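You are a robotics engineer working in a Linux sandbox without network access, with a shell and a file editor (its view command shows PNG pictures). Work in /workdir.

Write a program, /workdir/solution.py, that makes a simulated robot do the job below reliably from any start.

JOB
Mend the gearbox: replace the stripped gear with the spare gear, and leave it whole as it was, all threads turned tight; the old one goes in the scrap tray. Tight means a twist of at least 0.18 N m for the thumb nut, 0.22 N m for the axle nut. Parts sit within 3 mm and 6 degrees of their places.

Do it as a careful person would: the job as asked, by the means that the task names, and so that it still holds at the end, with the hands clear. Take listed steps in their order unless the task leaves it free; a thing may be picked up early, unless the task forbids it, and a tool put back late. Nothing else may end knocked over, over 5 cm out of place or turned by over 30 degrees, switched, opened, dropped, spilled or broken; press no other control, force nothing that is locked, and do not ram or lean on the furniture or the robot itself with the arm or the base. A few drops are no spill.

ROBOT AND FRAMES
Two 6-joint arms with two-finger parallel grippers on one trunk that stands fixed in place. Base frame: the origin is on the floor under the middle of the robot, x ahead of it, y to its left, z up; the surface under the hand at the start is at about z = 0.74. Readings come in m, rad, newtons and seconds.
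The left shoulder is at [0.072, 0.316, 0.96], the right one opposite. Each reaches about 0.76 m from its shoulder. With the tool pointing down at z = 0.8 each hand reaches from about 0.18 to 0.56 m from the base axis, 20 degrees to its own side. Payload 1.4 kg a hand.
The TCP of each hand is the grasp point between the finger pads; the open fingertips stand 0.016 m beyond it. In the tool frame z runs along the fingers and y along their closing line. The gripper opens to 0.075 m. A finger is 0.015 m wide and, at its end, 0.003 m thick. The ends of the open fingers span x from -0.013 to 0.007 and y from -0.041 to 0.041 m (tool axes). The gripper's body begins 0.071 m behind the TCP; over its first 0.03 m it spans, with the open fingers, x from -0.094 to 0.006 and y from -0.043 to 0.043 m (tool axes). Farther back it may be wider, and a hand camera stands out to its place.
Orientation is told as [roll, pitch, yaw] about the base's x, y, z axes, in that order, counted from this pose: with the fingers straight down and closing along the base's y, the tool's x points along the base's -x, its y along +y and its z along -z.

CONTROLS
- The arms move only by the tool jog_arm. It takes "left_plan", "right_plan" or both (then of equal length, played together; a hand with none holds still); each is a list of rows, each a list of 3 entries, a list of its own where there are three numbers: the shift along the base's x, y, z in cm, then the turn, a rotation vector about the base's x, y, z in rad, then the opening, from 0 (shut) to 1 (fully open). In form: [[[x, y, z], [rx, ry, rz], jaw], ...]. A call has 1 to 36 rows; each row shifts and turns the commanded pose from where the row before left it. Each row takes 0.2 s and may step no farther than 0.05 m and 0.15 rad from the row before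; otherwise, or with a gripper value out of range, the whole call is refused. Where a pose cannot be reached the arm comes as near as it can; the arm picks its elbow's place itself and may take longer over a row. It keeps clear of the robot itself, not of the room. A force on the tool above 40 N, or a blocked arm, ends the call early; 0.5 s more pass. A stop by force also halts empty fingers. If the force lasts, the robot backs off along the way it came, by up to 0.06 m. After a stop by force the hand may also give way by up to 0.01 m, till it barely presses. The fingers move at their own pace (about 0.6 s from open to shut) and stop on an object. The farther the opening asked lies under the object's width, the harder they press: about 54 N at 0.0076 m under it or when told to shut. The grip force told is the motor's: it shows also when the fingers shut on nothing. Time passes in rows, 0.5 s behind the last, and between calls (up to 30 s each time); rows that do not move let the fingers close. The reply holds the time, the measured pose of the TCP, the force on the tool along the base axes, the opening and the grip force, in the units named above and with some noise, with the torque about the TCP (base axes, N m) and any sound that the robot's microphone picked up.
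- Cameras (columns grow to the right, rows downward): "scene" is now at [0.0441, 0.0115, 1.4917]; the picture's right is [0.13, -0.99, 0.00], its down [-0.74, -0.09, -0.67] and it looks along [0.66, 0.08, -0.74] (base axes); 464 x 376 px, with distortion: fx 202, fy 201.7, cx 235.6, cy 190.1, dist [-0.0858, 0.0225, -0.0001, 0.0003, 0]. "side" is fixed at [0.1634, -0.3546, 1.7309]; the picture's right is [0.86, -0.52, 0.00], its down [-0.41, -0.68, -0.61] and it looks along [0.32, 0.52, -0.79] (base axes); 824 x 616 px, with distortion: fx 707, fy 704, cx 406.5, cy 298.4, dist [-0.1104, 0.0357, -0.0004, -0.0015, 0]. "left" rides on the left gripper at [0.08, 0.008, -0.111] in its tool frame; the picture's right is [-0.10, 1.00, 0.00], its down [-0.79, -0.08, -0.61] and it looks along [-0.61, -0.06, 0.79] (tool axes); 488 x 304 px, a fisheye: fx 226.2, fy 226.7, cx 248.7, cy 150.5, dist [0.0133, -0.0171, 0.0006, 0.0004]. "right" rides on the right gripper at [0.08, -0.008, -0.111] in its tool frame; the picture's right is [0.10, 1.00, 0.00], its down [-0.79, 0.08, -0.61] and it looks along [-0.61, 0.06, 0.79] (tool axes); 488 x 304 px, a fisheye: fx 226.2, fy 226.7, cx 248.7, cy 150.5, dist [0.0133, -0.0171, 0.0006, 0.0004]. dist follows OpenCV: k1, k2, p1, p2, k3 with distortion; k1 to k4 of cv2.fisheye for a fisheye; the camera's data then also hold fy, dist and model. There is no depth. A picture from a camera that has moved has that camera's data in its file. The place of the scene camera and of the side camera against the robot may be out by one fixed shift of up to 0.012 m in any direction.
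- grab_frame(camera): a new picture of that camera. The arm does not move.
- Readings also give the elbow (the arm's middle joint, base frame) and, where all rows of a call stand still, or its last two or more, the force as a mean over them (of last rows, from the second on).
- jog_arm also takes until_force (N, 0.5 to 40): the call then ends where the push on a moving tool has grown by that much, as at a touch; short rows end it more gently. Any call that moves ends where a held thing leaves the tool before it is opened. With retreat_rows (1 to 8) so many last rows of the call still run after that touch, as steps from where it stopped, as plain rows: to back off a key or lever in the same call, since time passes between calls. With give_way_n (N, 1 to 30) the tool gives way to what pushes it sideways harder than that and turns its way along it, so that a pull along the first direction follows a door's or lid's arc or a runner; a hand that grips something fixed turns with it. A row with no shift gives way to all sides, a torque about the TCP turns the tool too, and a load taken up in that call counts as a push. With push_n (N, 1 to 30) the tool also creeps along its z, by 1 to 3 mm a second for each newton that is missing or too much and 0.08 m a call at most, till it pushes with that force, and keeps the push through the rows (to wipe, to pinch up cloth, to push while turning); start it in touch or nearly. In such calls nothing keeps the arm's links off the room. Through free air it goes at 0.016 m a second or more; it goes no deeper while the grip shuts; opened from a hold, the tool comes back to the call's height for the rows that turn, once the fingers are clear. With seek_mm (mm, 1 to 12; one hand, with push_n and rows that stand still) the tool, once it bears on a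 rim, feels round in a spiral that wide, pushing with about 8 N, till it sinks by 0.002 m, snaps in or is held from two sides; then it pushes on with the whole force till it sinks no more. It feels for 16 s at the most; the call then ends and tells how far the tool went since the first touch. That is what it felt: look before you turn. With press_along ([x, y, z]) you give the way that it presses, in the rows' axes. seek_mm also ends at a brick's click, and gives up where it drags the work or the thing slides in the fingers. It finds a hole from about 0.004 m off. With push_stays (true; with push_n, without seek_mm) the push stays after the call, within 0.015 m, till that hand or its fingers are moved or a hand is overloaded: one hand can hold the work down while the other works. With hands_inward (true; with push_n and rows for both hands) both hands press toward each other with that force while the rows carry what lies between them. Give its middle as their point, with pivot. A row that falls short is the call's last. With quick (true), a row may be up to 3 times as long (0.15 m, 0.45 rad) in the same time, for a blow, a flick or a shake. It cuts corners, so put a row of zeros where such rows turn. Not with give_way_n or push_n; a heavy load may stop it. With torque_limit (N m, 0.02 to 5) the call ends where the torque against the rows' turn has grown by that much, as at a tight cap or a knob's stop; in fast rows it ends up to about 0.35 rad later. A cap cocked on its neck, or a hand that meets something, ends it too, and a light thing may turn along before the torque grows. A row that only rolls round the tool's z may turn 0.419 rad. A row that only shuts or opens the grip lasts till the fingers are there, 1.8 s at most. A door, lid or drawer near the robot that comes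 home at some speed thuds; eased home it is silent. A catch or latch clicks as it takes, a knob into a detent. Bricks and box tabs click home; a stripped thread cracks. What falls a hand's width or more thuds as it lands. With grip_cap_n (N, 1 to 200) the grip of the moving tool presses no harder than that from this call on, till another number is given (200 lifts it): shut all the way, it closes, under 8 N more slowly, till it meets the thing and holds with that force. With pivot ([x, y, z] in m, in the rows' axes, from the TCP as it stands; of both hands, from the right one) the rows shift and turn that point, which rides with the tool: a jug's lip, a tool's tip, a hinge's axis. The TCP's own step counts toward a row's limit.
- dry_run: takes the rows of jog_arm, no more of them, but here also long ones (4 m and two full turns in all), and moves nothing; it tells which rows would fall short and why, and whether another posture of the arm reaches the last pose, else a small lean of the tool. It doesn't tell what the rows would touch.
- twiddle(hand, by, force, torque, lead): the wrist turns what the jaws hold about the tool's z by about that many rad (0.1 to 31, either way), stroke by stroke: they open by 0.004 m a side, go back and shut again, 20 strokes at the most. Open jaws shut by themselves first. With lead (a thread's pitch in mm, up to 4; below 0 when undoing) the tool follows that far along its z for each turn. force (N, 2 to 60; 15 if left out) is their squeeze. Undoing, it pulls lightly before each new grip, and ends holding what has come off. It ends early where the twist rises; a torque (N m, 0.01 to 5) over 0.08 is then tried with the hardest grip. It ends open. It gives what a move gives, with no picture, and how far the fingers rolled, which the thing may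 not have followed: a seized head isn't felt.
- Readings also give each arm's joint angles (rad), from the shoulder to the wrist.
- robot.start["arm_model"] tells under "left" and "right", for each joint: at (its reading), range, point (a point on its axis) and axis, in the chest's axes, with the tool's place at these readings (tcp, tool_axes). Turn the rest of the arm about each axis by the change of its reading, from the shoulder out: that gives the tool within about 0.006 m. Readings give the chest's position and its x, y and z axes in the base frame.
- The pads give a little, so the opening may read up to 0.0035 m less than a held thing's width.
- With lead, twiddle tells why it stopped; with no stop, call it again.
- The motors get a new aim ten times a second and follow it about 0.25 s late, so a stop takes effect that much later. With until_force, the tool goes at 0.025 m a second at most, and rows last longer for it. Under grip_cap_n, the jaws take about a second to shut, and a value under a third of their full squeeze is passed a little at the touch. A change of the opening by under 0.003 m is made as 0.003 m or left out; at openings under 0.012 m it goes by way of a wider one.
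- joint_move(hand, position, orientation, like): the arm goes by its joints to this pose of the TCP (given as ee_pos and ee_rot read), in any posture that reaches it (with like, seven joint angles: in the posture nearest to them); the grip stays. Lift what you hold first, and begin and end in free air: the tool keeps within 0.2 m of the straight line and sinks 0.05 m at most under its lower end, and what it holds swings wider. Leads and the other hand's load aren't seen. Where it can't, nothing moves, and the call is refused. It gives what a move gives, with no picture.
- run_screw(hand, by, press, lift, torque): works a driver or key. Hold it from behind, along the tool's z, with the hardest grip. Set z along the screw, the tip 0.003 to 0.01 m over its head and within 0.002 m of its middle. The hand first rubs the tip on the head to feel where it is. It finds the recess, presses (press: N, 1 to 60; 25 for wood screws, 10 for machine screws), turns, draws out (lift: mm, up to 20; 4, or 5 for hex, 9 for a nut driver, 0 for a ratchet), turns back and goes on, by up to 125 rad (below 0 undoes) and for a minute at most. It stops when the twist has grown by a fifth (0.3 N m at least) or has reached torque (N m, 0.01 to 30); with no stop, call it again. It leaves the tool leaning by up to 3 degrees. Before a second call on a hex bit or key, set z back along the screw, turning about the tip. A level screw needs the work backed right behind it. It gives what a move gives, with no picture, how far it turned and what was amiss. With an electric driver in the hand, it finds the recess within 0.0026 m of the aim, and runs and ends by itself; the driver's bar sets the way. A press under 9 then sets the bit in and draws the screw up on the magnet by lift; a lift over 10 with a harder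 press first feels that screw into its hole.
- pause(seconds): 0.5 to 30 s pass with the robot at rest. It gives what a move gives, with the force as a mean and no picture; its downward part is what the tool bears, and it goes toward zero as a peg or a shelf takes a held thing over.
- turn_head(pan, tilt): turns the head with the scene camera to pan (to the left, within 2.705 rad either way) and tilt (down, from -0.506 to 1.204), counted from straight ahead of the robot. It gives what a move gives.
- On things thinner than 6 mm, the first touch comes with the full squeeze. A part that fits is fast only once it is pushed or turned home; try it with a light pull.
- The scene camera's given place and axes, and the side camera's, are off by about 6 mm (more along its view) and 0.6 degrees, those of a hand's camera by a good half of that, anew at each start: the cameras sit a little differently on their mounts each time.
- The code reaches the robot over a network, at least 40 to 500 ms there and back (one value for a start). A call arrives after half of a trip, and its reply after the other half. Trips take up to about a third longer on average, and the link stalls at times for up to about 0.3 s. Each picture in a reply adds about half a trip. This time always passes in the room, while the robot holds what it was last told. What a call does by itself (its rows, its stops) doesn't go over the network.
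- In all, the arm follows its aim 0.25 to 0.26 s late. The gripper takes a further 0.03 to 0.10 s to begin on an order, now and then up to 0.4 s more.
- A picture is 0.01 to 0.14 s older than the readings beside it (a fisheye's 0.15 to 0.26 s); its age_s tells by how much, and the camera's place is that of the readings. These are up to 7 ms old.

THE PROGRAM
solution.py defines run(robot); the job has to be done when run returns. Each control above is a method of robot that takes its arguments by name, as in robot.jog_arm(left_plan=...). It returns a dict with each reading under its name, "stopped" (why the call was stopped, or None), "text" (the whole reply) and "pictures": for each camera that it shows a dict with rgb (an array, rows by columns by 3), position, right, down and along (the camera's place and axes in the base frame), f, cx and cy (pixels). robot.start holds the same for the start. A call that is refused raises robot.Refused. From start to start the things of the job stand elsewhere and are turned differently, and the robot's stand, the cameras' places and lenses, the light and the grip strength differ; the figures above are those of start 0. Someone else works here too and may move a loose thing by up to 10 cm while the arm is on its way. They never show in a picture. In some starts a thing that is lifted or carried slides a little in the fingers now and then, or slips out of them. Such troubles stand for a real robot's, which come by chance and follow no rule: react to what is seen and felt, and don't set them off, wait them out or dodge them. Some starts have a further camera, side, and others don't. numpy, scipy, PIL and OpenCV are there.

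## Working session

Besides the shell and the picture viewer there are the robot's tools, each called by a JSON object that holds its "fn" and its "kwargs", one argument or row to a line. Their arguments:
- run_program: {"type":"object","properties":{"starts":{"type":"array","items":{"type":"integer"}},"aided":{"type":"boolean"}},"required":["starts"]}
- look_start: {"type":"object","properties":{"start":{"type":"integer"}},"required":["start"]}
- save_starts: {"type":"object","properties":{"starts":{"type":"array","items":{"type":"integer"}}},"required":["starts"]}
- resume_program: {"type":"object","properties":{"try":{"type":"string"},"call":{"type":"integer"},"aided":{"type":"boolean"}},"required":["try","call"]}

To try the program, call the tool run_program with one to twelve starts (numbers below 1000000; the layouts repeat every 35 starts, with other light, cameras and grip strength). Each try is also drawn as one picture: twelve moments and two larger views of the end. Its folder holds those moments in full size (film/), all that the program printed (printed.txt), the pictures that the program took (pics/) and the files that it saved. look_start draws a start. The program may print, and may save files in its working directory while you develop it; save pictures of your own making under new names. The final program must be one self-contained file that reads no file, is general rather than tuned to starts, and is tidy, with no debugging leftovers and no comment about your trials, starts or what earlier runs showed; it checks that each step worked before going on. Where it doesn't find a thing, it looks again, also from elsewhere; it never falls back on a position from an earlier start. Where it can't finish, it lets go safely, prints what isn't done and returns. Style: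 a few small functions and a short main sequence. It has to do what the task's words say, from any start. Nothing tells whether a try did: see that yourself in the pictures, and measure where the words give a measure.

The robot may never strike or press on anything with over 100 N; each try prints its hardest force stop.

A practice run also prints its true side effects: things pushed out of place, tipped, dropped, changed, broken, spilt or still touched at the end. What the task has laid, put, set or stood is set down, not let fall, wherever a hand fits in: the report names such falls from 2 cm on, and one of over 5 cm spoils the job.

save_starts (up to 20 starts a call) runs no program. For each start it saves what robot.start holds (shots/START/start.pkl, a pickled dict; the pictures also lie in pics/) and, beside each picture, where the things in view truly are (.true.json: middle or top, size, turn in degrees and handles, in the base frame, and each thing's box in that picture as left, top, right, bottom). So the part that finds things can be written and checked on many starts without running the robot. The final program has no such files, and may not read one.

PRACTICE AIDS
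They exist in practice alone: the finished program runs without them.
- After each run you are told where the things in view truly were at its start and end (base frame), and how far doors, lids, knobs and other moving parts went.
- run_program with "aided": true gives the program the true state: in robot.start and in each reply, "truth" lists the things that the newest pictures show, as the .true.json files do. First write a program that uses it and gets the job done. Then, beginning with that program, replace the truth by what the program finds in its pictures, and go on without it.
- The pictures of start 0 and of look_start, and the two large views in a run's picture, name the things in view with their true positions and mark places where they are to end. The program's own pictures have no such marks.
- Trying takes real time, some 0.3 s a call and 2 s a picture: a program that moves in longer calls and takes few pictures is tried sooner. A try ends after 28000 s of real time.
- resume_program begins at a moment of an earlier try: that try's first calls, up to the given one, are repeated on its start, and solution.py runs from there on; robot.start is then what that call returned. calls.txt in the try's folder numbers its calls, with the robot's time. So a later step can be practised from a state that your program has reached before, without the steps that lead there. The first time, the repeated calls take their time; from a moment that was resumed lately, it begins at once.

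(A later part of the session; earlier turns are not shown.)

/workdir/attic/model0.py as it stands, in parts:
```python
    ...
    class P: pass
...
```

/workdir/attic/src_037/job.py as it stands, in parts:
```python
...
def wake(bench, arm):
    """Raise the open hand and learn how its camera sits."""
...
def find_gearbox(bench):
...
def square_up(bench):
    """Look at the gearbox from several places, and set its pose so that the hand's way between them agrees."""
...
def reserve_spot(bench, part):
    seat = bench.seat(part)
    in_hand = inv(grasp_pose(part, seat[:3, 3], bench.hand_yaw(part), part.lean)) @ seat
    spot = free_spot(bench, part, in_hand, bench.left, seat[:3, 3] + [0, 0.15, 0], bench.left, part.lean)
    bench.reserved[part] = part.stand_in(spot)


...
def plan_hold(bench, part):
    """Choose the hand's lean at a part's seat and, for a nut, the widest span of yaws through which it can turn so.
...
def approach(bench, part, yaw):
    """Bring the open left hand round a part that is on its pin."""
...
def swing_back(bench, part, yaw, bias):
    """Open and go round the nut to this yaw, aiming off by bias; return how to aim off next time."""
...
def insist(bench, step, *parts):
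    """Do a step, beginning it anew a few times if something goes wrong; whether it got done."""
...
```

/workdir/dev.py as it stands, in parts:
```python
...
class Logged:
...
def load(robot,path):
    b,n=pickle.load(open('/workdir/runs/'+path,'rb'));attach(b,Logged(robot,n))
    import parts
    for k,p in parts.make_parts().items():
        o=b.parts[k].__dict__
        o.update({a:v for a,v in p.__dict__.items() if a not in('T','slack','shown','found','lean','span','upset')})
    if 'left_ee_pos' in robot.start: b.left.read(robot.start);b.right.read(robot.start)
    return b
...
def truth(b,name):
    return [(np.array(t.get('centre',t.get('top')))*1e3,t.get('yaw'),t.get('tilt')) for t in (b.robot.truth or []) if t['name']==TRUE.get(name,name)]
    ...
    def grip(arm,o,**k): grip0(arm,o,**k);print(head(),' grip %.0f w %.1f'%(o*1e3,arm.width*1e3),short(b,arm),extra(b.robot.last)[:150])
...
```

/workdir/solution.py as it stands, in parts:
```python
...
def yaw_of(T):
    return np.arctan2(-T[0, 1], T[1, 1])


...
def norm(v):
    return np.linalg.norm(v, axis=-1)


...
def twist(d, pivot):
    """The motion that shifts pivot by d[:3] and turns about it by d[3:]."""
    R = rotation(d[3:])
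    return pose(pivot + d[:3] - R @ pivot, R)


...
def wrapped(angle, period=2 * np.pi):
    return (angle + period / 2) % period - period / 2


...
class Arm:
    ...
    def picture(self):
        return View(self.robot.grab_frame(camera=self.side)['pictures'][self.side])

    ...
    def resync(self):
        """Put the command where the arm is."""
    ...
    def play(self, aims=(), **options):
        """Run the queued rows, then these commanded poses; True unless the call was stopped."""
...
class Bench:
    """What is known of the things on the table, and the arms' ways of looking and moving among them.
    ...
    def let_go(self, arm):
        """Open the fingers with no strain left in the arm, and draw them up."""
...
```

```bash
cd /workdir && cat tmp/harness_full.py; cat dev.py | head -120; cat src/arm.py
```

```text
import sys;sys.path.insert(0,'/workdir')
from dev import *
import job
def run(robot):
    b=job.Bench(Logged(robot))
    harness(b,job,lambda:job.finish(b,job.mend(b)))
"""development helpers: logging, checkpoints"""
import sys,pickle,os,time
sys.path.insert(0,'/workdir/src')
import numpy as np
np.set_printoptions(precision=1,suppress=True,linewidth=220)
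TRUE={'wheel':'drive wheel','near thumb nut':'thumb nut','far thumb nut':'thumb nut','bridge':'bearing bridge','tray':'scrap tray'}
class Logged:
    def __init__(s,robot,n=0): s.r=robot;s.start=robot.start;s.Refused=robot.Refused;s.log=[];s.n=n;s.views=[];s.truth=None;s.last=None
    def __getattr__(s,name):
        if name.startswith('__'): raise AttributeError(name)
        def f(**k):
            r=getattr(s.r,name)(**k);s.n+=1;s.log.append(pickle.dumps((s.n,name,k,{a:b for a,b in r.items() if a!='pictures'})))
            if r.get('pictures'): s.pic=list(r['pictures'].values())[0]
            if 'time_s' in r and 'left_ee_pos' in r: s.last=r
            if r.get('truth'): s.truth=r['truth']
            return r
        return f
def extra(r):
    return ' | '.join(l for l in r['text'].split('\n') if not l.startswith(('left_','right_','chest','head','time_s','left joints allow','right joints allow')))
def attach(b,robot): b.robot=b.left.robot=b.right.robot=robot
def save(b,tag=''):
    r=b.robot;attach(b,None);pickle.dump((b,r.n),open(f'state_{r.n}.pkl','wb'));attach(b,r);print('checkpoint',tag,r.n)
def load(robot,path):
    b,n=pickle.load(open('/workdir/runs/'+path,'rb'));attach(b,Logged(robot,n))
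    import parts
    for k,p in parts.make_parts().items():
        o=b.parts[k].__dict__
        o.update({a:v for a,v in p.__dict__.items() if a not in('T','slack','shown','found','lean','span','upset')})
    if 'left_ee_pos' in robot.start: b.left.read(robot.start);b.right.read(robot.start)
    return b
def packed(pic):
    import cv2
    return dict(pic,rgb=cv2.imencode('.jpg',pic['rgb'][...,::-1],[cv2.IMWRITE_JPEG_QUALITY,95,cv2.IMWRITE_JPEG_SAMPLING_FACTOR,cv2.IMWRITE_JPEG_SAMPLING_FACTOR_444])[1])
def record(b,arm,view,tag=''):
    b.robot.views.append(dict(n=b.robot.n,tag=tag,pic=packed(b.robot.pic),T=view.T,tool=arm.tool,side=arm.side,mount=arm.mount,width=arm.width,poses={k:p.T for k,p in b.parts.items()},
        mounted=[p.name for p in b.mounted],held=b.held and b.held.name,found={k:(p.shown,p.found) for k,p in b.parts.items()},truth=b.robot.truth))
def truth(b,name):
    return [(np.array(t.get('centre',t.get('top')))*1e3,t.get('yaw'),t.get('tilt')) for t in (b.robot.truth or []) if t['name']==TRUE.get(name,name)]
def dump(b): pickle.dump((b.robot.log,b.robot.views),open('log.pkl','wb'))
def trace(b):
    """print and record every fit and every move"""
    import bench,arm as A
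    def short(b,arm):
        s=''
        if b.held:
            T=arm.tool@b.in_hand;d=A.difference(T,b.seat(b.held))*1e3
            s=' off %s'%d if A.norm(d[:2])<15 else ' at %s'%(T[:3,3]*1e3)
        else: s=' tcp %s yaw %.0f'%((arm.tool[:3,3]-(b.frame.T[:3,3] if b.frame.T is not None else 0))*1e3,np.degrees(A.yaw_of(arm.tool)))
        return s
    if getattr(bench.Bench,'traced',0): return
    bench.Bench.traced=1
    fit0,move0,nudge0,grip0=bench.Bench.fit,bench.Bench.move,A.Arm.nudge,A.Arm.grip
    head=lambda:'%d t%.0f'%(b.robot.n,b.robot.last['time_s'] if b.robot.last else 0)
    def fit(s,view,arm,part=None,*a,**k):
        fit0(s,view,arm,part,*a,**k)
        if s.robot.views and s.robot.views[-1]['n']==s.robot.n: s.robot.views.pop()
        record(s,arm,view,s.held.name if s.held else part.name if part else '')
        g=s.gearbox_found() if arm is s.left else None
        print(head(),' fit',arm.side[0],'err',arm.error*1e3,'box %s'%(g and round(g,2)),*['%s %d/%.2f'%(p.name,p.shown,p.found) for p in(part,s.held) if p],
              ('hand %s %s'%(s.in_hand[:3,3]*1e3,s.in_hand[:2,2]*1e3)+short(s,arm) if s.held else ''),(part.T[:2,3]*1e3,round(np.degrees(A.yaw_of(part.T)))) if part else '',truth(s,(part or s.held).name) if part or s.held else '')
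    def move(s,arm,*p,**k):
        try: move0(s,arm,*p,**k)
        finally: print(head(),' move',arm.side[0],short(s,arm),'miss',(arm.tool[:3,3]-p[-1][:3,3])*1e3,'F',arm.force,'w %.1f'%(arm.width*1e3),extra(s.robot.last)[:150])
    def nudge(arm,sh): nudge0(arm,sh);print(head(),' nudge',sh[:2]*1e3,short(b,arm))
    def grip(arm,o,**k): grip0(arm,o,**k);print(head(),' grip %.0f w %.1f'%(o*1e3,arm.width*1e3),short(b,arm),extra(b.robot.last)[:150])
    bench.Bench.fit,bench.Bench.move,A.Arm.nudge,A.Arm.grip=fit,move,nudge,grip
def steps(b,job):
    """print and checkpoint around the job's steps"""
    import arm as A,bench as B
    if getattr(job,'wrapped_steps',0): return
    job.wrapped_steps=1
    def show(r):
        if isinstance(r,job.Grasp): return '%s %s yaw %.0f lean %.0f w %.0f %s'%(r.arm.side,r.tool[:3,3]*1e3,np.degrees(A.yaw_of(r.tool)),np.degrees(A.lean_of(r.tool)),r.width*1e3,r.as_wished)
        if isinstance(r,np.ndarray) and r.shape==(4,4): return '%s up %s yaw %.0f'%(r[:3,3]*1e3,r[:3,2].round(2)*100,np.degrees(A.yaw_of(r)))
        return r
    def wrap(name,keep=False,result=False):
        f=getattr(job,name)
        def g(*a,**k):
            ps=[x for x in a if hasattr(x,'name')]
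            if not result or name in('inspect',): print('>>',name,*[x.name for x in ps],flush=True)
            c=time.process_time();r=f(*a,**k);c=time.process_time()-c
            if keep:
                save(b,name+' '+' '.join(x.name for x in ps));print('   real time',time.strftime('%H:%M:%S'),*[(x.name,x.T is not None and x.T[:3,3]*1e3,truth(b,x.name)) for x in ps])
            elif result: print('<<',name,show(r),'cpu %.1f'%c if c>1 else '',*([show(ps[0].T),truth(b,ps[0].name)] if name in('inspect','is_in_tray') else []),flush=True)
            if name in('is_bare','is_in_tray','inspect'): b.robot.views[-1]['tag']+=' %s %s'%(name,r)
            return r
        setattr(job,name,g)
    for n in('survey','put_aside','scrap','put_on'): wrap(n,True)
    for n in('find_gearbox','square_up','fetch','park','pecks','free_hands','lift_off','note_turn','withdraw','stray_poses','upright_poses'): wrap(n)
    for n in('sight','height_on_pin','tighten','inspect','makeshift','is_bare','is_in_tray','set_down','free_spot','hover_over'): wrap(n,result=True)
    s0,c0,h0,o0=job.stroke,A.Arm.calibrate,B.Bench.check_hold,B.Bench.overview
    def stroke(bench,part,*a,**k):
        arm=bench.left;z=arm.tool[2,3];r=s0(bench,part,*a,**k)
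        print(b.robot.n,' stroke yaw %.0f rise %.1f h %.1f'%(np.degrees(A.yaw_of(arm.tool)),(arm.tool[2,3]-z)*1e3,(part.T-b.seat(part))[2,3]*1e3),'nut',(A.inv(arm.tool)@part.T)[:3,3]*1e3,'F',arm.force,'Mz %.2f w %.1f'%(arm.torque[2],arm.width*1e3),extra(b.robot.last)[:70],[(float(t[0][2]),t[1]) for t in truth(b,part.name) if A.norm(t[0][:2]/1e3-part.T[:2,3])<.02]);return r
    def calibrate(arm):
        r=c0(arm);print(b.robot.n,' calibrate',arm.side,round(r,2),A.difference(arm.mount,A.MOUNTS[arm.side])*1e3);return r
    def check_hold(bench,arm,*a):
        v=h0(bench,arm,*a);p=b.held;T=arm.tool@b.in_hand
        b.robot.views.pop();record(b,arm,v,p.name)
        d=A.difference(T,b.seat(p))*1e3
        print('   hold',p.name,'%d/%.2f'%(p.shown,p.found),b.in_hand[:3,3]*1e3,b.in_hand[:2,2]*1e3,*(('off',d) if A.norm(d[:2])<15 else ('at',T[:3,3]*1e3)),round(np.degrees(A.yaw_of(T))),truth(b,p.name));return v
    def overview(bench):
        v=o0(bench);record(b,b.left,v,'scene');b.robot.views[-1]['side']='scene';return v
    w0=job.comes_away
    def comes_away(arm):
        z=arm.tool[2,3];r=w0(arm);print(b.robot.n,' pull',r,'rise %.1f'%((arm.tool[2,3]-z)*1e3),arm.force);return r
    job.comes_away,job.stroke,A.Arm.calibrate,B.Bench.check_hold,B.Bench.overview=comes_away,stroke,calibrate,check_hold,overview
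def harness(b,job,main):
    out,sys.stdout=sys.stdout,open('trace.txt','w',buffering=1)
    trace(b);steps(b,job)
    try: main()
    finally:
        dump(b);sys.stdout=out
        for l in open('trace.txt'):
            if l.startswith(('Trouble','Not done','For now')): print(l[:110].strip())
from parts import *


# ---------------------------------------------------------------- the arms

DOWN = np.diag([-1., 1., -1.])
JOINTS = [0, 1, 3, 4, 5, 6]
LAG = np.array([[8, 26, 13, 19, 16, 15], [8, 33, 19, 20, 16.5, 15]]) / 1e3  # by friction, going up and down
STIFFNESS = np.array([80, 80, 80, 10, 10, 10])  # N m for each rad
MOUNTS = {'left': pose([.0805, .0078, -.1105], rotation([-.4966, -.5473, 1.6017])),
          'right': pose([.0806, -.0080, -.1115], rotation([-.5335, -.4835, 1.4155]))}
FINGER = np.array([[7.5, 2.26, 13.3], [7.5, 6.93, -13.2], [7.5, 23.1, -52.2],  # the front face's outer edge
                   [-45.6, 0, -45], [-7.25, 0, 16], [7.5, 0, 13.3]]) / 1e3
WRIST = pose([-0.044, 0, -0.185])  # in the tool's frame
OPEN = 0.075

# what a pose has to leave: to each joint's limit and to a straight elbow (rad), and to other things (m)
Margins = namedtuple('Margins', 'joint elbow gap')
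ROOMY, EASY, BARELY = Margins(0.15, 0.9, 0.012), Margins(0.1, 0.75, 0.006), Margins(0.05, 0.65, 0.004)


class Failed(Exception):
    """A step that could not be done."""


def hand_pose(p, yaw, lean=0.0):
    """The tool at p, turned by yaw, its fingers leaning away from the camera by lean."""
    return pose(p, rotation([0, 0, yaw]) @ rotation([0, -lean, 0]) @ DOWN)


def lean_of(T):
    return np.arctan2(-T[2, 0], -T[2, 2])


def on_finger(points, sign, opening):
    return (points + [0, opening / 2, 0]) * [1, sign, 1]


@lru_cache(16)
def hand_points(opening):
    """Points on the fingers, the gripper's body and its camera, in the tool's frame."""
    levels = np.array([[-9, 3, 16], [-26, 7, -13], [-55, 18, -40], [-94, 25, -56]]) / 1e3
    levels = np.vstack([np.linspace(a, b, 5) for a, b in zip(levels, levels[1:])])
    finger = np.array([[x, y, z] for back, outer, z in levels for x in np.linspace(back, .0075, 9) for y in (0, outer)])
    grid = lambda x, y, z: np.stack(np.meshgrid(x, y, z), -1).reshape(-1, 3) / 1e3
    return np.vstack([on_finger(finger, 1, opening), on_finger(finger, -1, opening),
                      grid(np.linspace(-94, 7, 11), np.linspace(-46, 46, 10), [-71]),
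                      grid([-94, 7], [-46, 0, 46], np.linspace(-220, -100, 5)),
                      grid(np.linspace(15, 98, 9), [-22, -11, 0, 11, 22], [-100])])


class Chain:
    """Kinematics of one arm."""

    def __init__(self, start, side):
        m, chest = start['arm_model'][side], np.array(start['chest position'])
        self.zero, self.limits = np.array(m['at'])[JOINTS], np.array(m['range'])[JOINTS]
        self.points, self.axes = np.array(m['point'])[JOINTS] + chest, unit(np.array(m['axis'])[JOINTS])
        self.tool = pose(m['tcp'] + chest, Rot.from_matrix(np.array(m['tool_axes']).T).as_matrix())

    def forward(self, q, point=np.zeros(3)):
        """The tool's pose, and the Jacobian of a point in the tool."""
        T, points, axes = np.eye(4), [], []
        for on_axis, axis, angle in zip(self.points, self.axes, q - self.zero):
            points.append(apply(T, on_axis))
            axes.append(T[:3, :3] @ axis)
            R = rotation(axis * angle)
            T = T @ pose(on_axis - R @ on_axis, R)
        T, axes = T @ self.tool, np.array(axes)
        return T, np.vstack([np.cross(axes, apply(T, point) - points).T, axes.T])

    def inverse(self, T, q, point=np.zeros(3), margins=Margins(0.03, 0.6, 0)):
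        """Joint angles near q that put a point in the tool where T has it, the tool turned as nearly so as can be."""
        weight = np.array([1, 1, 1, .03, .03, .03])
        low, high = self.limits[:, 0] + margins.joint, self.limits[:, 1] - margins.joint
        low[2] = margins.elbow  # a straight elbow spoils the aim and the force readings
        q = np.clip(q, low, high)
        for _ in range(40):
            here, J = self.forward(q, point)
            error, J = difference(T @ pose(point), here @ pose(point)) * weight, J * weight[:, None]
            step = np.linalg.solve(J.T @ J + 1e-6 * np.eye(6), J.T @ error)
            J[:, ((q <= low) & (step < 0)) | ((q >= high) & (step > 0))] = 0
            step = np.linalg.solve(J.T @ J + 1e-6 * np.eye(6), J.T @ error)
            if np.abs(step).max() < 1e-5:
                break
            q = np.clip(q + step * min(1, 0.3 / np.abs(step).max()), low, high)
        return q

    def bearing(self, p):
        x, y = p[:2] - self.points[0, :2]
        return np.arctan2(y, x)


class Arm:
    """One arm. Its poses are true ones: the readings, corrected by the wrist's error as its camera last showed it."""

    def __init__(self, robot, side):
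        self.robot, self.side, self.chain = robot, side, Chain(robot.start, side)
        self.mount, self.error, self.sign = MOUNTS[side], np.zeros(6), 1 if side == 'left' else -1
        self.opening, self.rows, self.point, self.load = OPEN, [], np.zeros(3), 0.0
        self.read(robot.start)
        self.aim = self.reading

    def read(self, reply):
        get = lambda name: np.array(reply[f'{self.side}_{name}'])
        self.stopped = reply['stopped'] or ('out of reach' if 'out of reach' in reply['text'] else None)
        self.width, self.force, self.torque = float(get('width')), get('wrist_force'), get('torque')
        read = pose(get('ee_pos'), Rot.from_euler('xyz', get('ee_rot')).as_matrix() @ DOWN)
        q = get('joint angles')[JOINTS]
        T, J = self.chain.forward(q)
        JW = J.T * [100, 100, 100, 1, 1, 1]
        self.q = q + np.linalg.solve(JW @ J + np.eye(6), JW @ difference(read, T))
        self.reading = pose(read[:3, 3], self.chain.forward(self.q)[0][:3, :3])

    def heading(self, T):
        return np.kron(np.eye(2), rotation([0, 0, self.chain.bearing((T @ WRIST)[:3, 3])]))

    def offset(self, T, error):
        return moved(T @ WRIST, self.heading(T) @ error) @ inv(WRIST)

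    @property
    def tool(self):
        return self.offset(self.reading, self.error)

    def correct(self, tool):
        self.error = self.heading(self.reading).T @ difference(tool @ WRIST, self.reading @ WRIST)

    def as_read(self, T):
        return self.offset(T, -self.error)

    def shortfall(self, T, margins):
        """By how much the tool would miss T, with these margins kept."""
        T, bearing = self.as_read(T), self.chain.bearing(T[:3, 3])
        guess = np.array([-bearing, 0.7, 1.4, 1.0, 1.57, wrapped(yaw_of(T) - bearing)])
        q = self.chain.inverse(T, guess, np.zeros(3), margins)
        return norm(difference(T, self.chain.forward(q)[0]))

    def way(self, goal):
        """Place, yaw and lean of the tool at close steps on a straight way to goal, the hand turning by its front."""
        a, b = (np.r_[T[:3, 3], yaw_of(T), lean_of(T)] for T in (self.tool, goal))
        for end in (a, b):
            end[3] = self.chain.bearing(end) + wrapped(end[3] - self.chain.bearing(end))
        return np.linspace(a, b, 2 + int(max(norm(b[:2] - a[:2]) / 0.01, norm(b[3:] - a[3:]) / 0.08)))

    def meets_robot(self, goal):
        """Whether the robot's body would keep the tool from coming down to goal."""
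        way = self.way(raised(goal, 0.065))
        poses = [hand_pose(w[:3], *w[3:]) for w in way[[len(way) // 2, -1]]] + [goal]
        aims = [self.aim] + [self.as_read(T) for T in poses]
        rows = [self.row(difference(b, a)) for a, b in zip(aims, aims[1:])]
        answer = self.robot.dry_run(**{self.side + '_plan': rows})['text']
        return f' {len(rows)} (' in answer and 'other arm' not in answer

    def picture(self):
        return View(self.robot.grab_frame(camera=self.side)['pictures'][self.side])

    def view(self):
        """A picture from the hand, with the gripper itself marked as not free."""
        view, tool = self.picture(), self.tool
        view.T = tool @ self.mount
        root = np.array([[7.5, 24, -52], [7.5, 25, -66], [-70, 24, -70], [-70, 0, -70], [7.5, 0, -66]]) / 1e3
        tip = FINGER[[0, 1, 4, 5]] + [0, 0, 0.001]
        patches = [on_finger(patch, sign, self.width) for sign in (-1, 1)
                   for patch in (np.vstack([tip, [-.026, 0, -.013]]), np.vstack([FINGER[1:5], root]))]
        patches.append(np.array([[x, y * (0.045 + 0.3 * self.width), z] for y in np.linspace(-1, 1, 7)
                                 for x, z in ((0.008, -0.058), (0.008, -0.13))]))
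        for patch in patches:
            hull = cv2.convexHull(np.round(view.project(apply(tool, patch))).astype(np.int32))
            cv2.fillPoly(view.free, [hull], 0)
            cv2.polylines(view.free, [hull], True, 0, 3)
        return view

    def calibrate(self):
        """Find how the camera sits on the hand, from the outlines of the open fingers; how well they showed."""
        view, so_far = self.picture(), np.zeros(6)
        spans = [(0, 1, .1, .9, 14), (1, 2, .1, .9, 20), (3, 4, .25, .85, 20), (5, 0, .2, .8, 4)]
        points = np.vstack([FINGER[a] + np.linspace(t0, t1, n)[:, None] * (FINGER[b] - FINGER[a])
                            for a, b, t0, t1, n in spans])
        along = np.vstack([np.tile(unit(FINGER[b] - FINGER[a]) / 500, (n, 1)) for a, b, _, _, n in spans])
        X = np.vstack([on_finger(points, sign, OPEN) for sign in (1, -1)])
        along = np.vstack([along * [sign, 1, sign] for sign in (1, -1)])
        view.T, sides = MOUNTS[self.side], np.tile([[LIGHT], [BLACK]], len(X))
        for reach in (10, 4, 2):
            normal = normals(view, X, along)[0]
            step, sure = settle(-jacobian(view, X, normal, view.T[:3, 3]), find_edges(view, X, normal, sides, reach),
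                                2.0, np.repeat([0.0025, 0.005], 3), so_far, reach)
            so_far += step
            view.T = moved(view.T, step)
        self.mount = view.T
        return min(half.mean() for half in np.split(sure, 2))

    def resync(self):
        """Put the command where the arm is."""
        here = self.reading
        angles = Rot.from_matrix(here[:3, :3] @ DOWN).as_euler('xyz')
        try:
            self.read(self.robot.joint_move(hand=self.side, position=here[:3, 3].tolist(), orientation=angles.tolist()))
            self.aim = here
        except self.robot.Refused:
            self.aim = here if self.stopped else self.aim
        if norm((self.reading - here)[:3, 3]) > 0.003:
            self.read(self.robot.pause(seconds=0.5))

    def row(self, d):
        return [np.round(d[:3] * 100, 7).tolist(), np.round(d[3:], 7).tolist(), float(self.opening / OPEN)]

    def queue(self, aims):
        """Add rows that run through these commanded poses."""
        for T in aims:
            d = difference(T, self.aim)
            n = int(max(norm(d[:3]) / 0.045, norm(d[3:]) / 0.145)) + 1
            self.rows += [self.row(d / n)] * n
            self.aim = T

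    def play(self, aims=(), **options):
        """Run the queued rows, then these commanded poses; True unless the call was stopped."""
        self.queue(aims)
        rows, self.rows = self.rows, []
        for i in range(0, len(rows), 36):
            self.read(self.robot.jog_arm(**{self.side + '_plan': rows[i:i + 36]}, **options))
            if self.stopped:
                return False
        return True

    def leading(self, path):
        """Commands for a path of joint angles, each joint led by as much as friction and load make it lag."""
        path = np.array([self.q] + list(path))
        ahead = path[np.minimum(np.arange(1, len(path)) + 1, len(path) - 1)] - path[:-1]
        way, aims = np.zeros(6), []
        for q, step in zip(path[1:], ahead):
            way = np.where(np.abs(step) > 1e-5, np.sign(step), way) * (np.ptp(path, axis=0) > 0.002)
            sag = self.load * self.chain.forward(q, self.point)[1][2] / STIFFNESS
            lead = q + way * np.where(way > 0, *LAG) + abs(way) * sag
            aims.append(self.chain.forward(np.clip(lead, *(self.chain.limits.T + [[0.003], [-0.003]])))[0])
        return aims

    def follow(self, path, rest=2, **options):
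        aims = self.leading(path)
        return self.play(aims + aims[-1:] * rest, **options)

    def joints(self, poses):
        path = [self.q]
        for T in poses:
            path.append(self.chain.inverse(self.as_read(T), path[-1], self.point))
        return path[1:]

    def eased(self, poses, speed):
        """A pose for each row on the way through these, gently starting and ending."""
        poses = [self.tool] + list(poses)
        steps = [difference(b, a) for a, b in zip(poses, poses[1:])]
        time = np.cumsum([0] + [max(norm(d[:3]) / speed, norm(d[3:]) / 0.13) + 1e-6 for d in steps])
        s = np.linspace(0, 1, int(1.5 * time[-1]) + 3)[1:]
        index = np.interp(s * s * (3 - 2 * s) * time[-1], time, range(len(time))) * (1 - 1e-9)
        return [moved(poses[int(k)], steps[int(k)] * (k % 1)) for k in index]

    def go(self, *poses, speed=0.03, **options):
        return self.follow(self.joints(self.eased(poses, speed)), **options)

    def nudge(self, shift):
        """A small level shift of the working point by the wrist alone, whose joints move finest."""
        step = np.zeros(6)
        step[3:5] = np.linalg.solve(self.chain.forward(self.q, self.point)[1][:2, 3:5], shift[:2])
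        self.follow([self.q + step * s for s in (0.5, 1)])

    def grip(self, opening, **options):
        self.opening = opening
        self.play([self.aim] * 2, **options)
```

```bash
cd /workdir && cat src/parts.py; cat mont.py; cat crops.py
```

```text
from vis import *


# ---------------------------------------------------------------- the things of the job (sizes in mm)

class Part:
    """A rigid thing. T is its pose, slack how far that may be out, period the turn after which it looks the same.

    seat is its place in the gearbox (y, z, yaw in degrees); grip is how it is held there: the height of the TCP
    over its foot, its width between the fingers, the opening to come with and the hand's yaw in degrees.
    clear is the height of the pin it goes over; mesh names the part that sets its turn, with the ratio;
    key is the height over its seat at which its turn begins to matter, and the span of turns, in degrees, to try;
    thread is a nut's pitch, its length of thread and the span of yaws, in degrees, that leave the hand room.
    waists are where else it can be held: height, width, and the angle of the closing line to its faces."""

    def __init__(self, name, solids, period=0, seat=(0, 0, 0), grip=(0, 0, 0, 0), clear=0, mesh=None,
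                 key=(0, 0), thread=(0, 0, 0, 0), weight=0.4, reversible=False, waists=()):
        self.name, self.solids, self.period, self.weight = name, solids, np.radians(period), weight
        self.seat = upright([0, seat[0] / 1e3, seat[1] / 1e3], np.radians(seat[2]))
        self.grip_z, self.width, self.opening = np.array(grip[:3]) / 1e3
        self.hand_yaw, self.clear = np.radians(grip[3]), clear / 1e3
        self.key_height, self.key_span = key[0] / 1e3, np.radians(key[1])
        self.mesh, self.pitch, self.run, self.sweep = mesh, thread[0] / 1e3, thread[1] / 1e3, thread[2:]
        self.radius = max(solid.radius + norm(solid.T[:3, 3]) for solid in solids)
        self.height, self.is_long = max(solid.z[1] for solid in solids), period >= 180
        self.points = np.vstack([solid.points for solid in solids])
        self.middle, self.reversible = self.points.mean(0), reversible
        self.hull = self.points[::len(self.points) // 500 + 1]
        self.waists = [(min(self.grip_z - 0.008, self.height - 0.005), self.width, 0), *waists,
                       (self.height / 2, self.height, np.pi / 2)]
        self.T, self.slack, self.shown, self.found, self.upset = None, np.zeros(6), 0.0, 0.0, False
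        self.lean, self.span = 0.0, None

    def stand_in(self, T):
        """A copy of the part, at another pose."""
        twin = copy(self)
        twin.T = T
        return twin


PIN_Y, PINION_Y, STUDS_Y, BRIDGE_Y = -42.9, -83.2, (47.7, -113.0), -32.6


def frame_solids():
    """What never comes off, with the origin on the table under the axle."""
    solids = [Solid(METAL, (36.9, 93.9), 22, 28.9, 't', y=-32.5),
              Solid(BRASS, 10.8, 28.9, 48), Solid(METAL, 5.85, 48, 132.7), Solid(METAL, 3.75, 132.7, 152.4, 'ts'),
              Solid(BRASS, 9, 28.9, 31, 'tb', y=PIN_Y), Solid(METAL, 3.65, 31, 71.1, y=PIN_Y)]
    for foot, leg, screw in ((-131.8, -121, -136.7), (66.3, 56, 71.4)):
        solids += [Solid(BLACK, (34.7, 15), 0, 1.6, 't', y=foot), Solid(BLACK, (34.7, 5), 0, 22, '', y=leg)]
        solids += [Solid(METAL, 3.7, 2, 3, 't', x, screw) for x in (-21.8, 21.8)]
    for y in STUDS_Y:
        solids += [Solid(BRASS, hexagon(6.26), 28.9, 64, y=y, yaw=0.54), Solid(METAL, 2.9, 64, 84, 'ts', y=y)]
    return solids


def gear(name, material):
    return Part(name, [Solid(material, toothed(20, 22.3, 27.3), 0, 11.5, 'tu', bore=4.2),
                       Solid(material, toothed(10, 9.55, 14.6), 11.5, 28.7, 'th', bore=4.2)],
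                36, (PIN_Y, 32, -90), (32, 27, 48, -54), 71, ('pinion', -12 / 20), (12, 18),
                waists=[(0.007, 0.053, 0)])


def thumb_nut(name, y, sweep):
    return Part(name, [Solid(BRASS, 13.2, 4.7, 15, 'tbsh', bore=3.1), Solid(BRASS, 7, 0, 4.7, 'bu', bore=3.1),
                       Solid(ANY, 3.1, 0.3, 14.7, '')],
                0, (y, 74, 0), (20, 25, 41, 0), 84, thread=(1, 6.2, *sweep))


def make_parts():
    holes = [Solid(ANY, r, 10, 10.05, 't', y=y - BRIDGE_Y)
             for r, y in ((13.7, 0), (4.9, PIN_Y), (3.3, STUDS_Y[0]), (3.3, STUDS_Y[1]))]
    spokes = [Solid(YELLOW, (2.8, 44.8), 4, 20.4, 't', yaw=k * np.pi / 3) for k in range(3)]
    rounded = (np.abs(polar(1) / [65, 55]) ** 11).sum(1) ** (-1 / 11)
    parts = [
        Part('frame', frame_solids()),
        Part('pinion', [Solid(BRASS, toothed(12, 12, 16.7), 0, 11.9, 't'), Solid(METAL, 3.6, 11.9, 12.4, 't')],
             30, (PINION_Y, 32, 15)),
        gear('stripped gear', BROWN),
        gear('spare gear', WHITE),
        Part('output gear', [Solid(METAL, toothed(24, 27, 31.8), 0, 10.6, 'tbs', yaw=np.pi / 24),
                             Solid(BLACK, 12.74, 10.6, 48),
                             Solid(BLACK, hexagon(9.36), 48, 77.1, 'tsh', yaw=np.pi / 2, bore=6.5)],
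             60, (0, 48, 0), (44, 24.5, 45, 90), 152.4, ('spare gear', -10 / 24), (13, 15), weight=1.3),
        Part('bridge', [Solid(RED, (20.9, 94.2), 0.7, 10)] + holes,
             360, (BRIDGE_Y, 64, 0), (17, 41, 62, -90), 152.4, key=(20, 3), weight=1.6, reversible=True),
        thumb_nut('near thumb nut', STUDS_Y[1], (-100, 100)),
        thumb_nut('far thumb nut', STUDS_Y[0], (40, 115)),
        Part('wheel', [Solid(YELLOW, 48.9, 0, 24.4, 'th', bore=44.8), Solid(BLACK, 59.85, 6, 20.5, bore=48.9),
                       Solid(YELLOW, 18.8, 0, 36.5, 'ts'), Solid(ANY, hexagon(9.92), 36.5, 36.55, 't', yaw=np.pi / 2)]
             + spokes, 60, (0, 96, 0), (41, 37, 56, -90), 152.4, ('output gear', 1), (29, 60), weight=2.0),
        Part('spacer', [Solid(METAL, 14.95, 0, 9, 'tbshu', bore=4.76)],
             0, (0, 133.3, 0), (18, 29, 50, 90), 152.4, reversible=True),
        Part('axle nut', [Solid(BLUE, 18 + 1.7 * np.cos(5 * ANGLES), 5.7, 18.7, 'tb'), Solid(BLUE, 14, 0, 5.7, 'b'),
                          Solid(ANY, 5.8, -0.05, 18.75, 'tb')],
             72, (0, 142, -18), (19, 36, 58, 0), 152.4, thread=(1.25, 7.7, -115, 115)),
        Part('tray', [Solid(RED, rounded, 0, 28)], 180)]
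    return {part.name: part for part in parts}
import cv2,numpy as np,sys
def mont(files,out,cols=2,scale=1.0,rot=True,crop=None,labels=None):
    ims=[]
    for i,f in enumerate(files):
        im=cv2.imread(f) if isinstance(f,str) else f
        if rot and (not isinstance(f,str) or 'left' in f.split('/')[-1] or 'right' in f.split('/')[-1]): im=im[::-1,::-1]
        if crop: im=im[crop[1]:crop[3],crop[0]:crop[2]]
        im=cv2.resize(im,None,fx=scale,fy=scale,interpolation=cv2.INTER_CUBIC)
        lab=labels[i] if labels else (f.split('/')[-1][:-4] if isinstance(f,str) else str(i))
        cv2.putText(im,lab,(4,14),0,0.5,(0,255,255),1); ims.append(im)
    h=max(i.shape[0] for i in ims);w=max(i.shape[1] for i in ims)
    ims=[cv2.copyMakeBorder(i,0,h-i.shape[0],0,w-i.shape[1],0) for i in ims]
    while len(ims)%cols: ims.append(np.zeros_like(ims[0]))
    cv2.imwrite(out,np.vstack([np.hstack(ims[i:i+cols]) for i in range(0,len(ims),cols)]))
if __name__=='__main__':
    mont(sys.argv[3:],'tmp/a.png',int(sys.argv[1]),float(sys.argv[2]))cat: crops.py: No such file or directory
```

```bash
cd /workdir && cat > tmp/harness_audit.py <<'EOF'
import sys;sys.path.insert(0,'/workdir')
from dev import *
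import job, pickle
def measure(b,part):
    arm=b.left;first,last=part.span
    job.approach(b,part,first+0.2)
    print(part.name,'truth',truth(b,part.name))
    arm.grip(0,grip_cap_n=200)
    start,out=arm.reading,[]
    for a in np.arange(0.03,1.0,0.03):
        arm.play([job.twist(np.r_[0,0,0,0,0,a],part.T[:3,3])@start]*3)
        out.append((np.degrees(job.wrapped(job.yaw_of(arm.reading)-job.yaw_of(start))),-arm.torque[2]))
    t=np.array(out)
    print('  undo',' '.join('%.0f:%.2f'%x for x in out[:22]))
    print('  AUDIT %s peak %.2f free %.2f -> %.2f'%(part.name,t[:,1].max(),np.median(t[-6:,1]),t[:,1].max()-np.median(t[-6:,1])))
    b.let_go(arm)
def run(robot):
    s0=pickle.load(open('/workdir/shots/0/start.pkl','rb'))
    r=Logged(robot);r.start={**s0,**robot.start}
    b=job.Bench(r);P=b.parts
    job.wake(b,b.left);job.find_gearbox(b);job.square_up(b)
    for n in job.ORDER: job.plan_hold(b,P[n])
    for n in('near thumb nut','axle nut'): measure(b,P[n])
    job.reserve_spot(b,P['wheel'])
    for n in('axle nut','spacer','wheel'): job.insist(b,job.put_aside,P[n])
    measure(b,P['far thumb nut'])
EOF
cp tmp/harness_audit.py solution.py; for s in 135 137 142; do tail -1 runs/037_start$s/calls.txt; done
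```

```text
1137 2597.7 s joint_move
1020 2371.1 s joint_move
1023 2344.5 s joint_move
```

{"fn": "resume_program", "kwargs": {
  "try": "037_start135",
  "call": 1137,
  "aided": true
}}

```text
start 135: the program ran to its end; ended at 3100 s after 257 calls; force stops 0; side effects: none; picture: runs/038_start135/film.png
truly, at the start (base frame, m): spare gear middle [0.453, 0.061, 0.754], turned -51.0 degrees; output gear middle [0.457, 0.3, 0.827], turned -90.0 degrees; drive wheel middle [0.457, 0.3, 0.854], turned -90.0 degrees; bearing bridge middle [0.457, 0.267, 0.809], turned -90.0 degrees; spacer middle [0.457, 0.3, 0.877], turned -90.0 degrees; thumb nut middle [0.457, 0.348, 0.821], turned -90.0 degrees; thumb nut middle [0.457, 0.187, 0.821], turned -90.0 degrees; axle nut middle [0.457, 0.3, 0.891], turned -90.0 degrees; stripped gear middle [0.457, 0.257, 0.786], turned -90.0 degrees; scrap tray top [0.58, -0.1, 0.744], turned -77.0 degrees; scrap tray middle [0.58, -0.1, 0.754], turned -77.0 degrees; leaflet middle [0.803, 0.128, 0.873], turned -90.0 degrees
truly, at the end (base frame, m): spare gear middle [0.457, 0.257, 0.786], turned -54.0 degrees; output gear middle [0.457, 0.3, 0.827], turned -90.0 degrees; drive wheel middle [0.441, 0.482, 0.758], turned 25.0 degrees; bearing bridge middle [0.457, 0.268, 0.809], turned -90.0 degrees; spacer middle [0.336, 0.338, 0.744], turned -114.0 degrees; thumb nut middle [0.457, 0.348, 0.822], turned 16.0 degrees; thumb nut middle [0.457, 0.187, 0.822], turned 146.0 degrees; axle nut middle [0.336, 0.242, 0.749], turned 133.0 degrees; stripped gear middle [0.582, -0.102, 0.758], turned -115.0 degrees; scrap tray top [0.58, -0.1, 0.744], turned -77.0 degrees; scrap tray middle [0.58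, -0.1, 0.754], turned -77.0 degrees; leaflet middle [0.803, 0.128, 0.873], turned -90.0 degrees
near thumb nut truth [(array([457., 187., 821.]), 99.0, 0)]
  undo 0:0.12 1:0.29 3:0.27 5:0.18 6:0.22 8:0.22 10:0.21 11:0.22 13:0.21 15:0.19 17:0.17 18:0.27 19:0.32 21:0.32 23:0.33 25:0.30 27:0.28 28:0.20 30:0.23 32:0.18 34:0.14 36:0.09
  AUDIT near thumb nut peak 0.33 free 0.10 -> 0.24
axle nut truth [(array([457., 300., 891.]), -129.0, 0)]
  undo 0:0.14 0:0.39 1:0.61 3:0.49 5:0.46 7:0.34 10:0.29 12:0.19 14:0.11 16:0.06 18:0.08 20:0.07 21:0.10 23:0.08 25:0.08 26:0.07 28:0.09 30:0.06 32:0.07 33:0.06 35:0.07 37:0.09
  AUDIT axle nut peak 0.61 free 0.08 -> 0.53
far thumb nut truth [(array([457., 348., 821.]), -32.0, 0), (array([457., 187., 822.]), 146.0, 0)]
  undo 0:0.09 1:0.30 3:0.20 4:0.29 5:0.33 7:0.35 9:0.33 11:0.33 13:0.30 15:0.26 16:0.23 18:0.15 20:0.11 22:0.09 24:0.10 26:0.09 28:0.09 29:0.07 31:0.10 33:0.09 34:0.03 36:0.09
  AUDIT far thumb nut peak 0.35 free 0.07 -> 0.28
```

```bash
cd /workdir && cat > tmp/harness_audit2.py <<'EOF'
import sys;sys.path.insert(0,'/workdir')
from dev import *
import job, pickle
def tyaw(b,part):
    b.left.picture()
    return [t[1] for t in truth(b,part.name) if np.linalg.norm(t[0][:2]/1e3-part.T[:2,3])<.02]
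def sweep(b,part,sign,n,stop=None):
    arm=b.left
    arm.grip(0,grip_cap_n=200)
    start=arm.reading;print(' sweep',sign,'start true',tyaw(b,part),'w',arm.width,'grip',b.robot.last['left_gripper_force'])
    for a in 0.04*np.arange(1,n+1):
        arm.play([job.twist(np.r_[0,0,0,0,0,sign*a],part.T[:3,3])@start]*3)
        print('   cmd %.0f hand %.1f true %s M %s F %s w %.1f'%(np.degrees(a),np.degrees(job.wrapped(job.yaw_of(arm.reading)-job.yaw_of(start))),tyaw(b,part),(arm.torque*100).round(),arm.force.round(),arm.width*1e3))
        if stop and arm.torque[2]>stop: break
def run(robot):
    s0=pickle.load(open('/workdir/shots/0/start.pkl','rb'))
    r=Logged(robot);r.start={**s0,**robot.start}
    b=job.Bench(r);P=b.parts
    job.wake(b,b.left);job.find_gearbox(b);job.square_up(b)
    for n in job.ORDER: job.plan_hold(b,P[n])
    part=P['near thumb nut'];first,last=part.span
    job.approach(b,part,first+1.0)
    sweep(b,part,1,22)
    job.swing_back(b,part,first+2,np.zeros(3))
    sweep(b,part,-1,30,0.6)
    b.left.resync();print('after resync',tyaw(b,part))
    job.swing_back(b,part,first+1,np.zeros(3));print('after opening',tyaw(b,part))
    sweep(b,part,1,22)
    b.let_go(b.left)
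EOF
cp tmp/harness_audit2.py solution.py
```

```text
(no output)
```

{"fn": "resume_program", "kwargs": {
  "try": "037_start135",
  "call": 1137,
  "aided": true
}}

```text
start 135: the program ran to its end; ended at 2770 s after 195 calls; force stops 0; side effects: none; picture: runs/039_start135/film.png
truly, at the start (base frame, m): spare gear middle [0.453, 0.061, 0.754], turned -51.0 degrees; output gear middle [0.457, 0.3, 0.827], turned -90.0 degrees; drive wheel middle [0.457, 0.3, 0.854], turned -90.0 degrees; bearing bridge middle [0.457, 0.267, 0.809], turned -90.0 degrees; spacer middle [0.457, 0.3, 0.877], turned -90.0 degrees; thumb nut middle [0.457, 0.348, 0.821], turned -90.0 degrees; thumb nut middle [0.457, 0.187, 0.821], turned -90.0 degrees; axle nut middle [0.457, 0.3, 0.891], turned -90.0 degrees; stripped gear middle [0.457, 0.257, 0.786], turned -90.0 degrees; scrap tray top [0.58, -0.1, 0.744], turned -77.0 degrees; scrap tray middle [0.58, -0.1, 0.754], turned -77.0 degrees; leaflet middle [0.803, 0.128, 0.873], turned -90.0 degrees
truly, at the end (base frame, m): spare gear middle [0.457, 0.257, 0.786], turned -54.0 degrees; output gear middle [0.457, 0.3, 0.827], turned -90.0 degrees; drive wheel middle [0.458, 0.3, 0.854], turned -90.0 degrees; bearing bridge middle [0.457, 0.268, 0.809], turned -90.0 degrees; spacer middle [0.457, 0.3, 0.877], turned -90.0 degrees; thumb nut middle [0.457, 0.187, 0.822], turned 143.0 degrees; axle nut middle [0.457, 0.3, 0.891], turned -129.0 degrees; stripped gear middle [0.582, -0.102, 0.758], turned -115.0 degrees; scrap tray top [0.58, -0.1, 0.744], turned -77.0 degrees; scrap tray middle [0.58, -0.1, 0.754], turned -77.0 degrees; leaflet middle [0.803, 0.128, 0.873], turned -90.0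 degrees
hand -42.4 true [107.0] M [-42.  11.  37.] F [-1.  0.  0.] w 25.8
   cmd 48 hand -44.3 true [105.0] M [-36.  14.  39.] F [-1.  0. -0.] w 25.8
   cmd 50 hand -46.3 true [103.0] M [-42.  15.  38.] F [-1.  1.  0.] w 25.8
   cmd 53 hand -48.3 true [101.0] M [-35.   9.  45.] F [-1.  0. -0.] w 25.8
   cmd 55 hand -50.5 true [99.0] M [-32.  12.  52.] F [-1.  0. -1.] w 25.8
   cmd 57 hand -52.9 true [98.0] M [-21.   4.  47.] F [-1. -0. -0.] w 25.8
   cmd 60 hand -55.5 true [98.0] M [-26.  10.  42.] F [-1. -1. -1.] w 25.8
   cmd 62 hand -58.0 true [97.0] M [-26.   6.  38.] F [-0. -1.  0.] w 25.8
   cmd 64 hand -60.9 true [97.0] M [-30.  15.  29.] F [-0.  1.  0.] w 25.5
   cmd 66 hand -63.6 true [97.0] M [-20.  11.  30.] F [-1. -0. -0.] w 25.3
   cmd 69 hand -65.6 true [97.0] M [-26.  11.  26.] F [-2. -1. -0.] w 25.3
after resync [97.0]
after opening [97.0]
 sweep 1 start true [97.0] w 0.0258 grip 55.8
   cmd 2 hand 0.2 true [97.0] M [ 11.  -6. -10.] F [-1. -0.  1.] w 25.8
   cmd 5 hand 0.6 true [97.0] M [-15.  11. -46.] F [ 0.  1. -0.] w 25.8
   cmd 7 hand 3.1 true [100.0] M [-13.  19. -39.] F [ 2.  2. -0.] w 25.8
   cmd 9 hand 5.8 true [102.0] M [-15.  20. -35.] F [2. 1. 0.] w 25.8
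   cmd 11 hand 8.4 true [105.0] M [ -8.  11. -32.] F [ 3. -0.  1.] w 25.8
   cmd 14 hand 10.7 true [107.0] M [  1.  11. -26.] F [3. 0. 1.] w 25.8
   cmd 16 hand 13.3 true [110.0] M [  2.   0. -24.] F [ 2. -0.  1.] w 25.8
   cmd 18 hand 16.1 true [113.0] M [  6.   5. -17.] F [ 2. -0. -0.] w 25.8
   cmd 21 hand 18.6 true [115.0] M [  5.   1. -12.] F [3. 0. 1.] w 25.8
   cmd 23 hand 20.8 true [117.0] M [  2.  12. -14.] F [ 4. -0.  4.] w 25.8
   cmd 25 hand 23.4 true [120.0] M [ -3.  12. -10.] F [ 3. -0.  4.] w 25.8
   cmd 28 hand 25.9 true [122.0] M [ 2. 14. -8.] F [4. 0. 4.] w 25.8
   cmd 30 hand 28.0 true [125.0] M [ 20.  16. -13.] F [ 4. -0.  4.] w 25.8
   cmd 32 hand 30.6 true [127.0] M [26. 12. -7.] F [ 4. -1.  3.] w 25.8
   cmd 34 hand 32.6 true [129.0] M [32. 12. -9.] F [ 4. -0.  3.] w 25.8
   cmd 37 hand 35.0 true [131.0] M [27.  9. -8.] F [ 3. -0.  4.] w 25.8
   cmd 39 hand 37.2 true [134.0] M [ 20.   6. -11.] F [ 2. -0.  2.] w 25.8
   cmd 41 hand 39.6 true [136.0] M [22.  9. -9.] F [ 3. -0.  4.] w 25.8
   cmd 44 hand 41.6 true [138.0] M [20.  7. -6.] F [3. 0. 2.] w 25.8
   cmd 46 hand 44.0 true [141.0] M [25. 13. -4.] F [2. 0. 4.] w 25.8
   cmd 48 hand 46.5 true [143.0] M [25. 13. -6.] F [ 2. -0.  3.] w 25.8
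   cmd 50 hand 48.3 true [145.0] M [32. 10. -8.] F [ 3. -1.  4.] w 25.8
```

```bash
cd /workdir; head -58 runs/039_start135/printed.txt | cut -c1-110
```

```text
 sweep 1 start true [99.0] w 0.0255 grip 55.3
   cmd 2 hand 0.1 true [99.0] M [ 22.  -5. -14.] F [1. 0. 0.] w 25.5
   cmd 5 hand 1.1 true [100.0] M [-17.   8. -43.] F [2. 1. 0.] w 25.5
   cmd 7 hand 3.5 true [103.0] M [ -7.  16. -35.] F [ 3.  2. -1.] w 25.5
   cmd 9 hand 6.1 true [105.0] M [  6.   6. -30.] F [3. 0. 0.] w 25.5
   cmd 11 hand 8.4 true [107.0] M [  5.   3. -22.] F [ 3. -0.  1.] w 25.5
   cmd 14 hand 11.1 true [110.0] M [  1.   8. -23.] F [1. 1. 0.] w 25.5
   cmd 16 hand 13.7 true [113.0] M [ -1.   5. -14.] F [ 3. -0.  1.] w 25.5
   cmd 18 hand 16.2 true [115.0] M [  2.   7. -11.] F [2. 0. 1.] w 25.5
   cmd 21 hand 18.7 true [118.0] M [ 12.  12. -13.] F [3. 0. 1.] w 25.5
   cmd 23 hand 20.9 true [120.0] M [ 11.   5. -10.] F [2. 0. 1.] w 25.5
   cmd 25 hand 23.3 true [123.0] M [  6.  10. -11.] F [ 2. -0.  2.] w 25.5
   cmd 28 hand 25.9 true [125.0] M [18.  9. -9.] F [ 3. -0.  2.] w 25.5
   cmd 30 hand 28.0 true [128.0] M [ 21.   5. -12.] F [ 2. -1.  2.] w 25.5
   cmd 32 hand 30.3 true [130.0] M [23.  8. -9.] F [ 4. -1.  3.] w 25.5
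   cmd 34 hand 32.4 true [132.0] M [24.  2. -4.] F [ 3. -0.  2.] w 25.5
   cmd 37 hand 34.8 true [134.0] M [18. 15. -8.] F [3. 0. 4.] w 25.5
   cmd 39 hand 37.1 true [137.0] M [28.  6. -4.] F [ 2. -0.  2.] w 25.5
   cmd 41 hand 39.6 true [139.0] M [22. 10. -9.] F [ 4. -1.  4.] w 25.5
   cmd 44 hand 41.8 true [141.0] M [23.  3. -9.] F [ 3. -0.  3.] w 25.5
   cmd 46 hand 44.3 true [144.0] M [23. 12. -7.] F [3. 0. 2.] w 25.5
   cmd 48 hand 46.0 true [146.0] M [24.  9. -7.] F [ 2. -0.  4.] w 25.5
   cmd 50 hand 48.7 true [149.0] M [19.  9. -8.] F [ 2. -1.  4.] w 25.5
 sweep -1 start true [149.0] w 0.0258 grip 56.5
   cmd 2 hand -0.8 true [148.0] M [-5. -8.  9.] F [ 1. -0. -1.] w 25.8
   cmd 5 hand -2.9 true [146.0] M [ 1. -1.  8.] F [-0. -1. -0.] w 25.8
   cmd 7 hand -5.2 true [144.0] M [-14.  -6.   8.] F [-0. -0.  1.] w 25.8
   cmd 9 hand -7.6 true [141.0] M [-10.  -6.   8.] F [ 0. -1. -0.] w 25.8
   cmd 11 hand -9.8 true [139.0] M [-7. -4.  8.] F [-1. -1.  0.] w 25.8
   cmd 14 hand -12.0 true [137.0] M [-6. -3.  8.] F [-1. -1.  0.] w 25.8
   cmd 16 hand -14.5 true [134.0] M [-12.  -2.   7.] F [ 0. -1. -0.] w 25.8
   cmd 18 hand -16.5 true [132.0] M [-2. -3.  8.] F [-2. -0. -1.] w 25.8
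   cmd 21 hand -19.1 true [130.0] M [-7. -7.  9.] F [-2. -1. -1.] w 25.8
   cmd 23 hand -21.2 true [128.0] M [-20.  -1.   4.] F [-2. -1.  0.] w 25.8
   cmd 25 hand -23.5 true [125.0] M [-25.  -3.   9.] F [-2.  0.  0.] w 25.8
   cmd 28 hand -25.6 true [123.0] M [-23.  -5.  10.] F [-2.  0.  0.] w 25.8
   cmd 30 hand -27.7 true [121.0] M [-26.  -1.  10.] F [-2. -1. -0.] w 25.8
   cmd 32 hand -29.7 true [119.0] M [-28.   6.  11.] F [-0.  0. -0.] w 25.8
   cmd 34 hand -32.1 true [117.0] M [-26.  -1.  15.] F [ 0.  1. -1.] w 25.8
   cmd 37 hand -34.4 true [114.0] M [-27.  -2.  21.] F [-0. -0.  0.] w 25.8
   cmd 39 hand -36.3 true [113.0] M [-47.   9.  21.] F [-1.  1.  1.] w 25.8
   cmd 41 hand -38.1 true [111.0] M [-37.   5.  23.] F [-1. -0.  1.] w 25.8
   cmd 44 hand -40.1 true [109.0] M [-42.  12.  30.] F [-1. -0. -0.] w 25.8
   cmd 46 hand -42.4 true [107.0] M [-42.  11.  37.] F [-1.  0.  0.] w 25.8
   cmd 48 hand -44.3 true [105.0] M [-36.  14.  39.] F [-1.  0. -0.] w 25.8
   cmd 50 hand -46.3 true [103.0] M [-42.  15.  38.] F [-1.  1.  0.] w 25.8
   cmd 53 hand -48.3 true [101.0] M [-35.   9.  45.] F [-1.  0. -0.] w 25.8
   cmd 55 hand -50.5 true [99.0] M [-32.  12.  52.] F [-1.  0. -1.] w 25.8
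   cmd 57 hand -52.9 true [98.0] M [-21.   4.  47.] F [-1. -0. -0.] w 25.8
   cmd 60 hand -55.5 true [98.0] M [-26.  10.  42.] F [-1. -1. -1.] w 25.8
   cmd 62 hand -58.0 true [97.0] M [-26.   6.  38.] F [-0. -1.  0.] w 25.8
   cmd 64 hand -60.9 true [97.0] M [-30.  15.  29.] F [-0.  1.  0.] w 25.5
   cmd 66 hand -63.6 true [97.0] M [-20.  11.  30.] F [-1. -0. -0.] w 25.3
   cmd 69 hand -65.6 true [97.0] M [-26.  11.  26.] F [-2. -1. -0.] w 25.3
after resync [97.0]
after opening [97.0]
 sweep 1 start true [97.0] w 0.0258 grip 55.8
   cmd 2 hand 0.2 true [97.0] M [ 11.  -6. -10.] F [-1. -0.  1.] w 25.8
```

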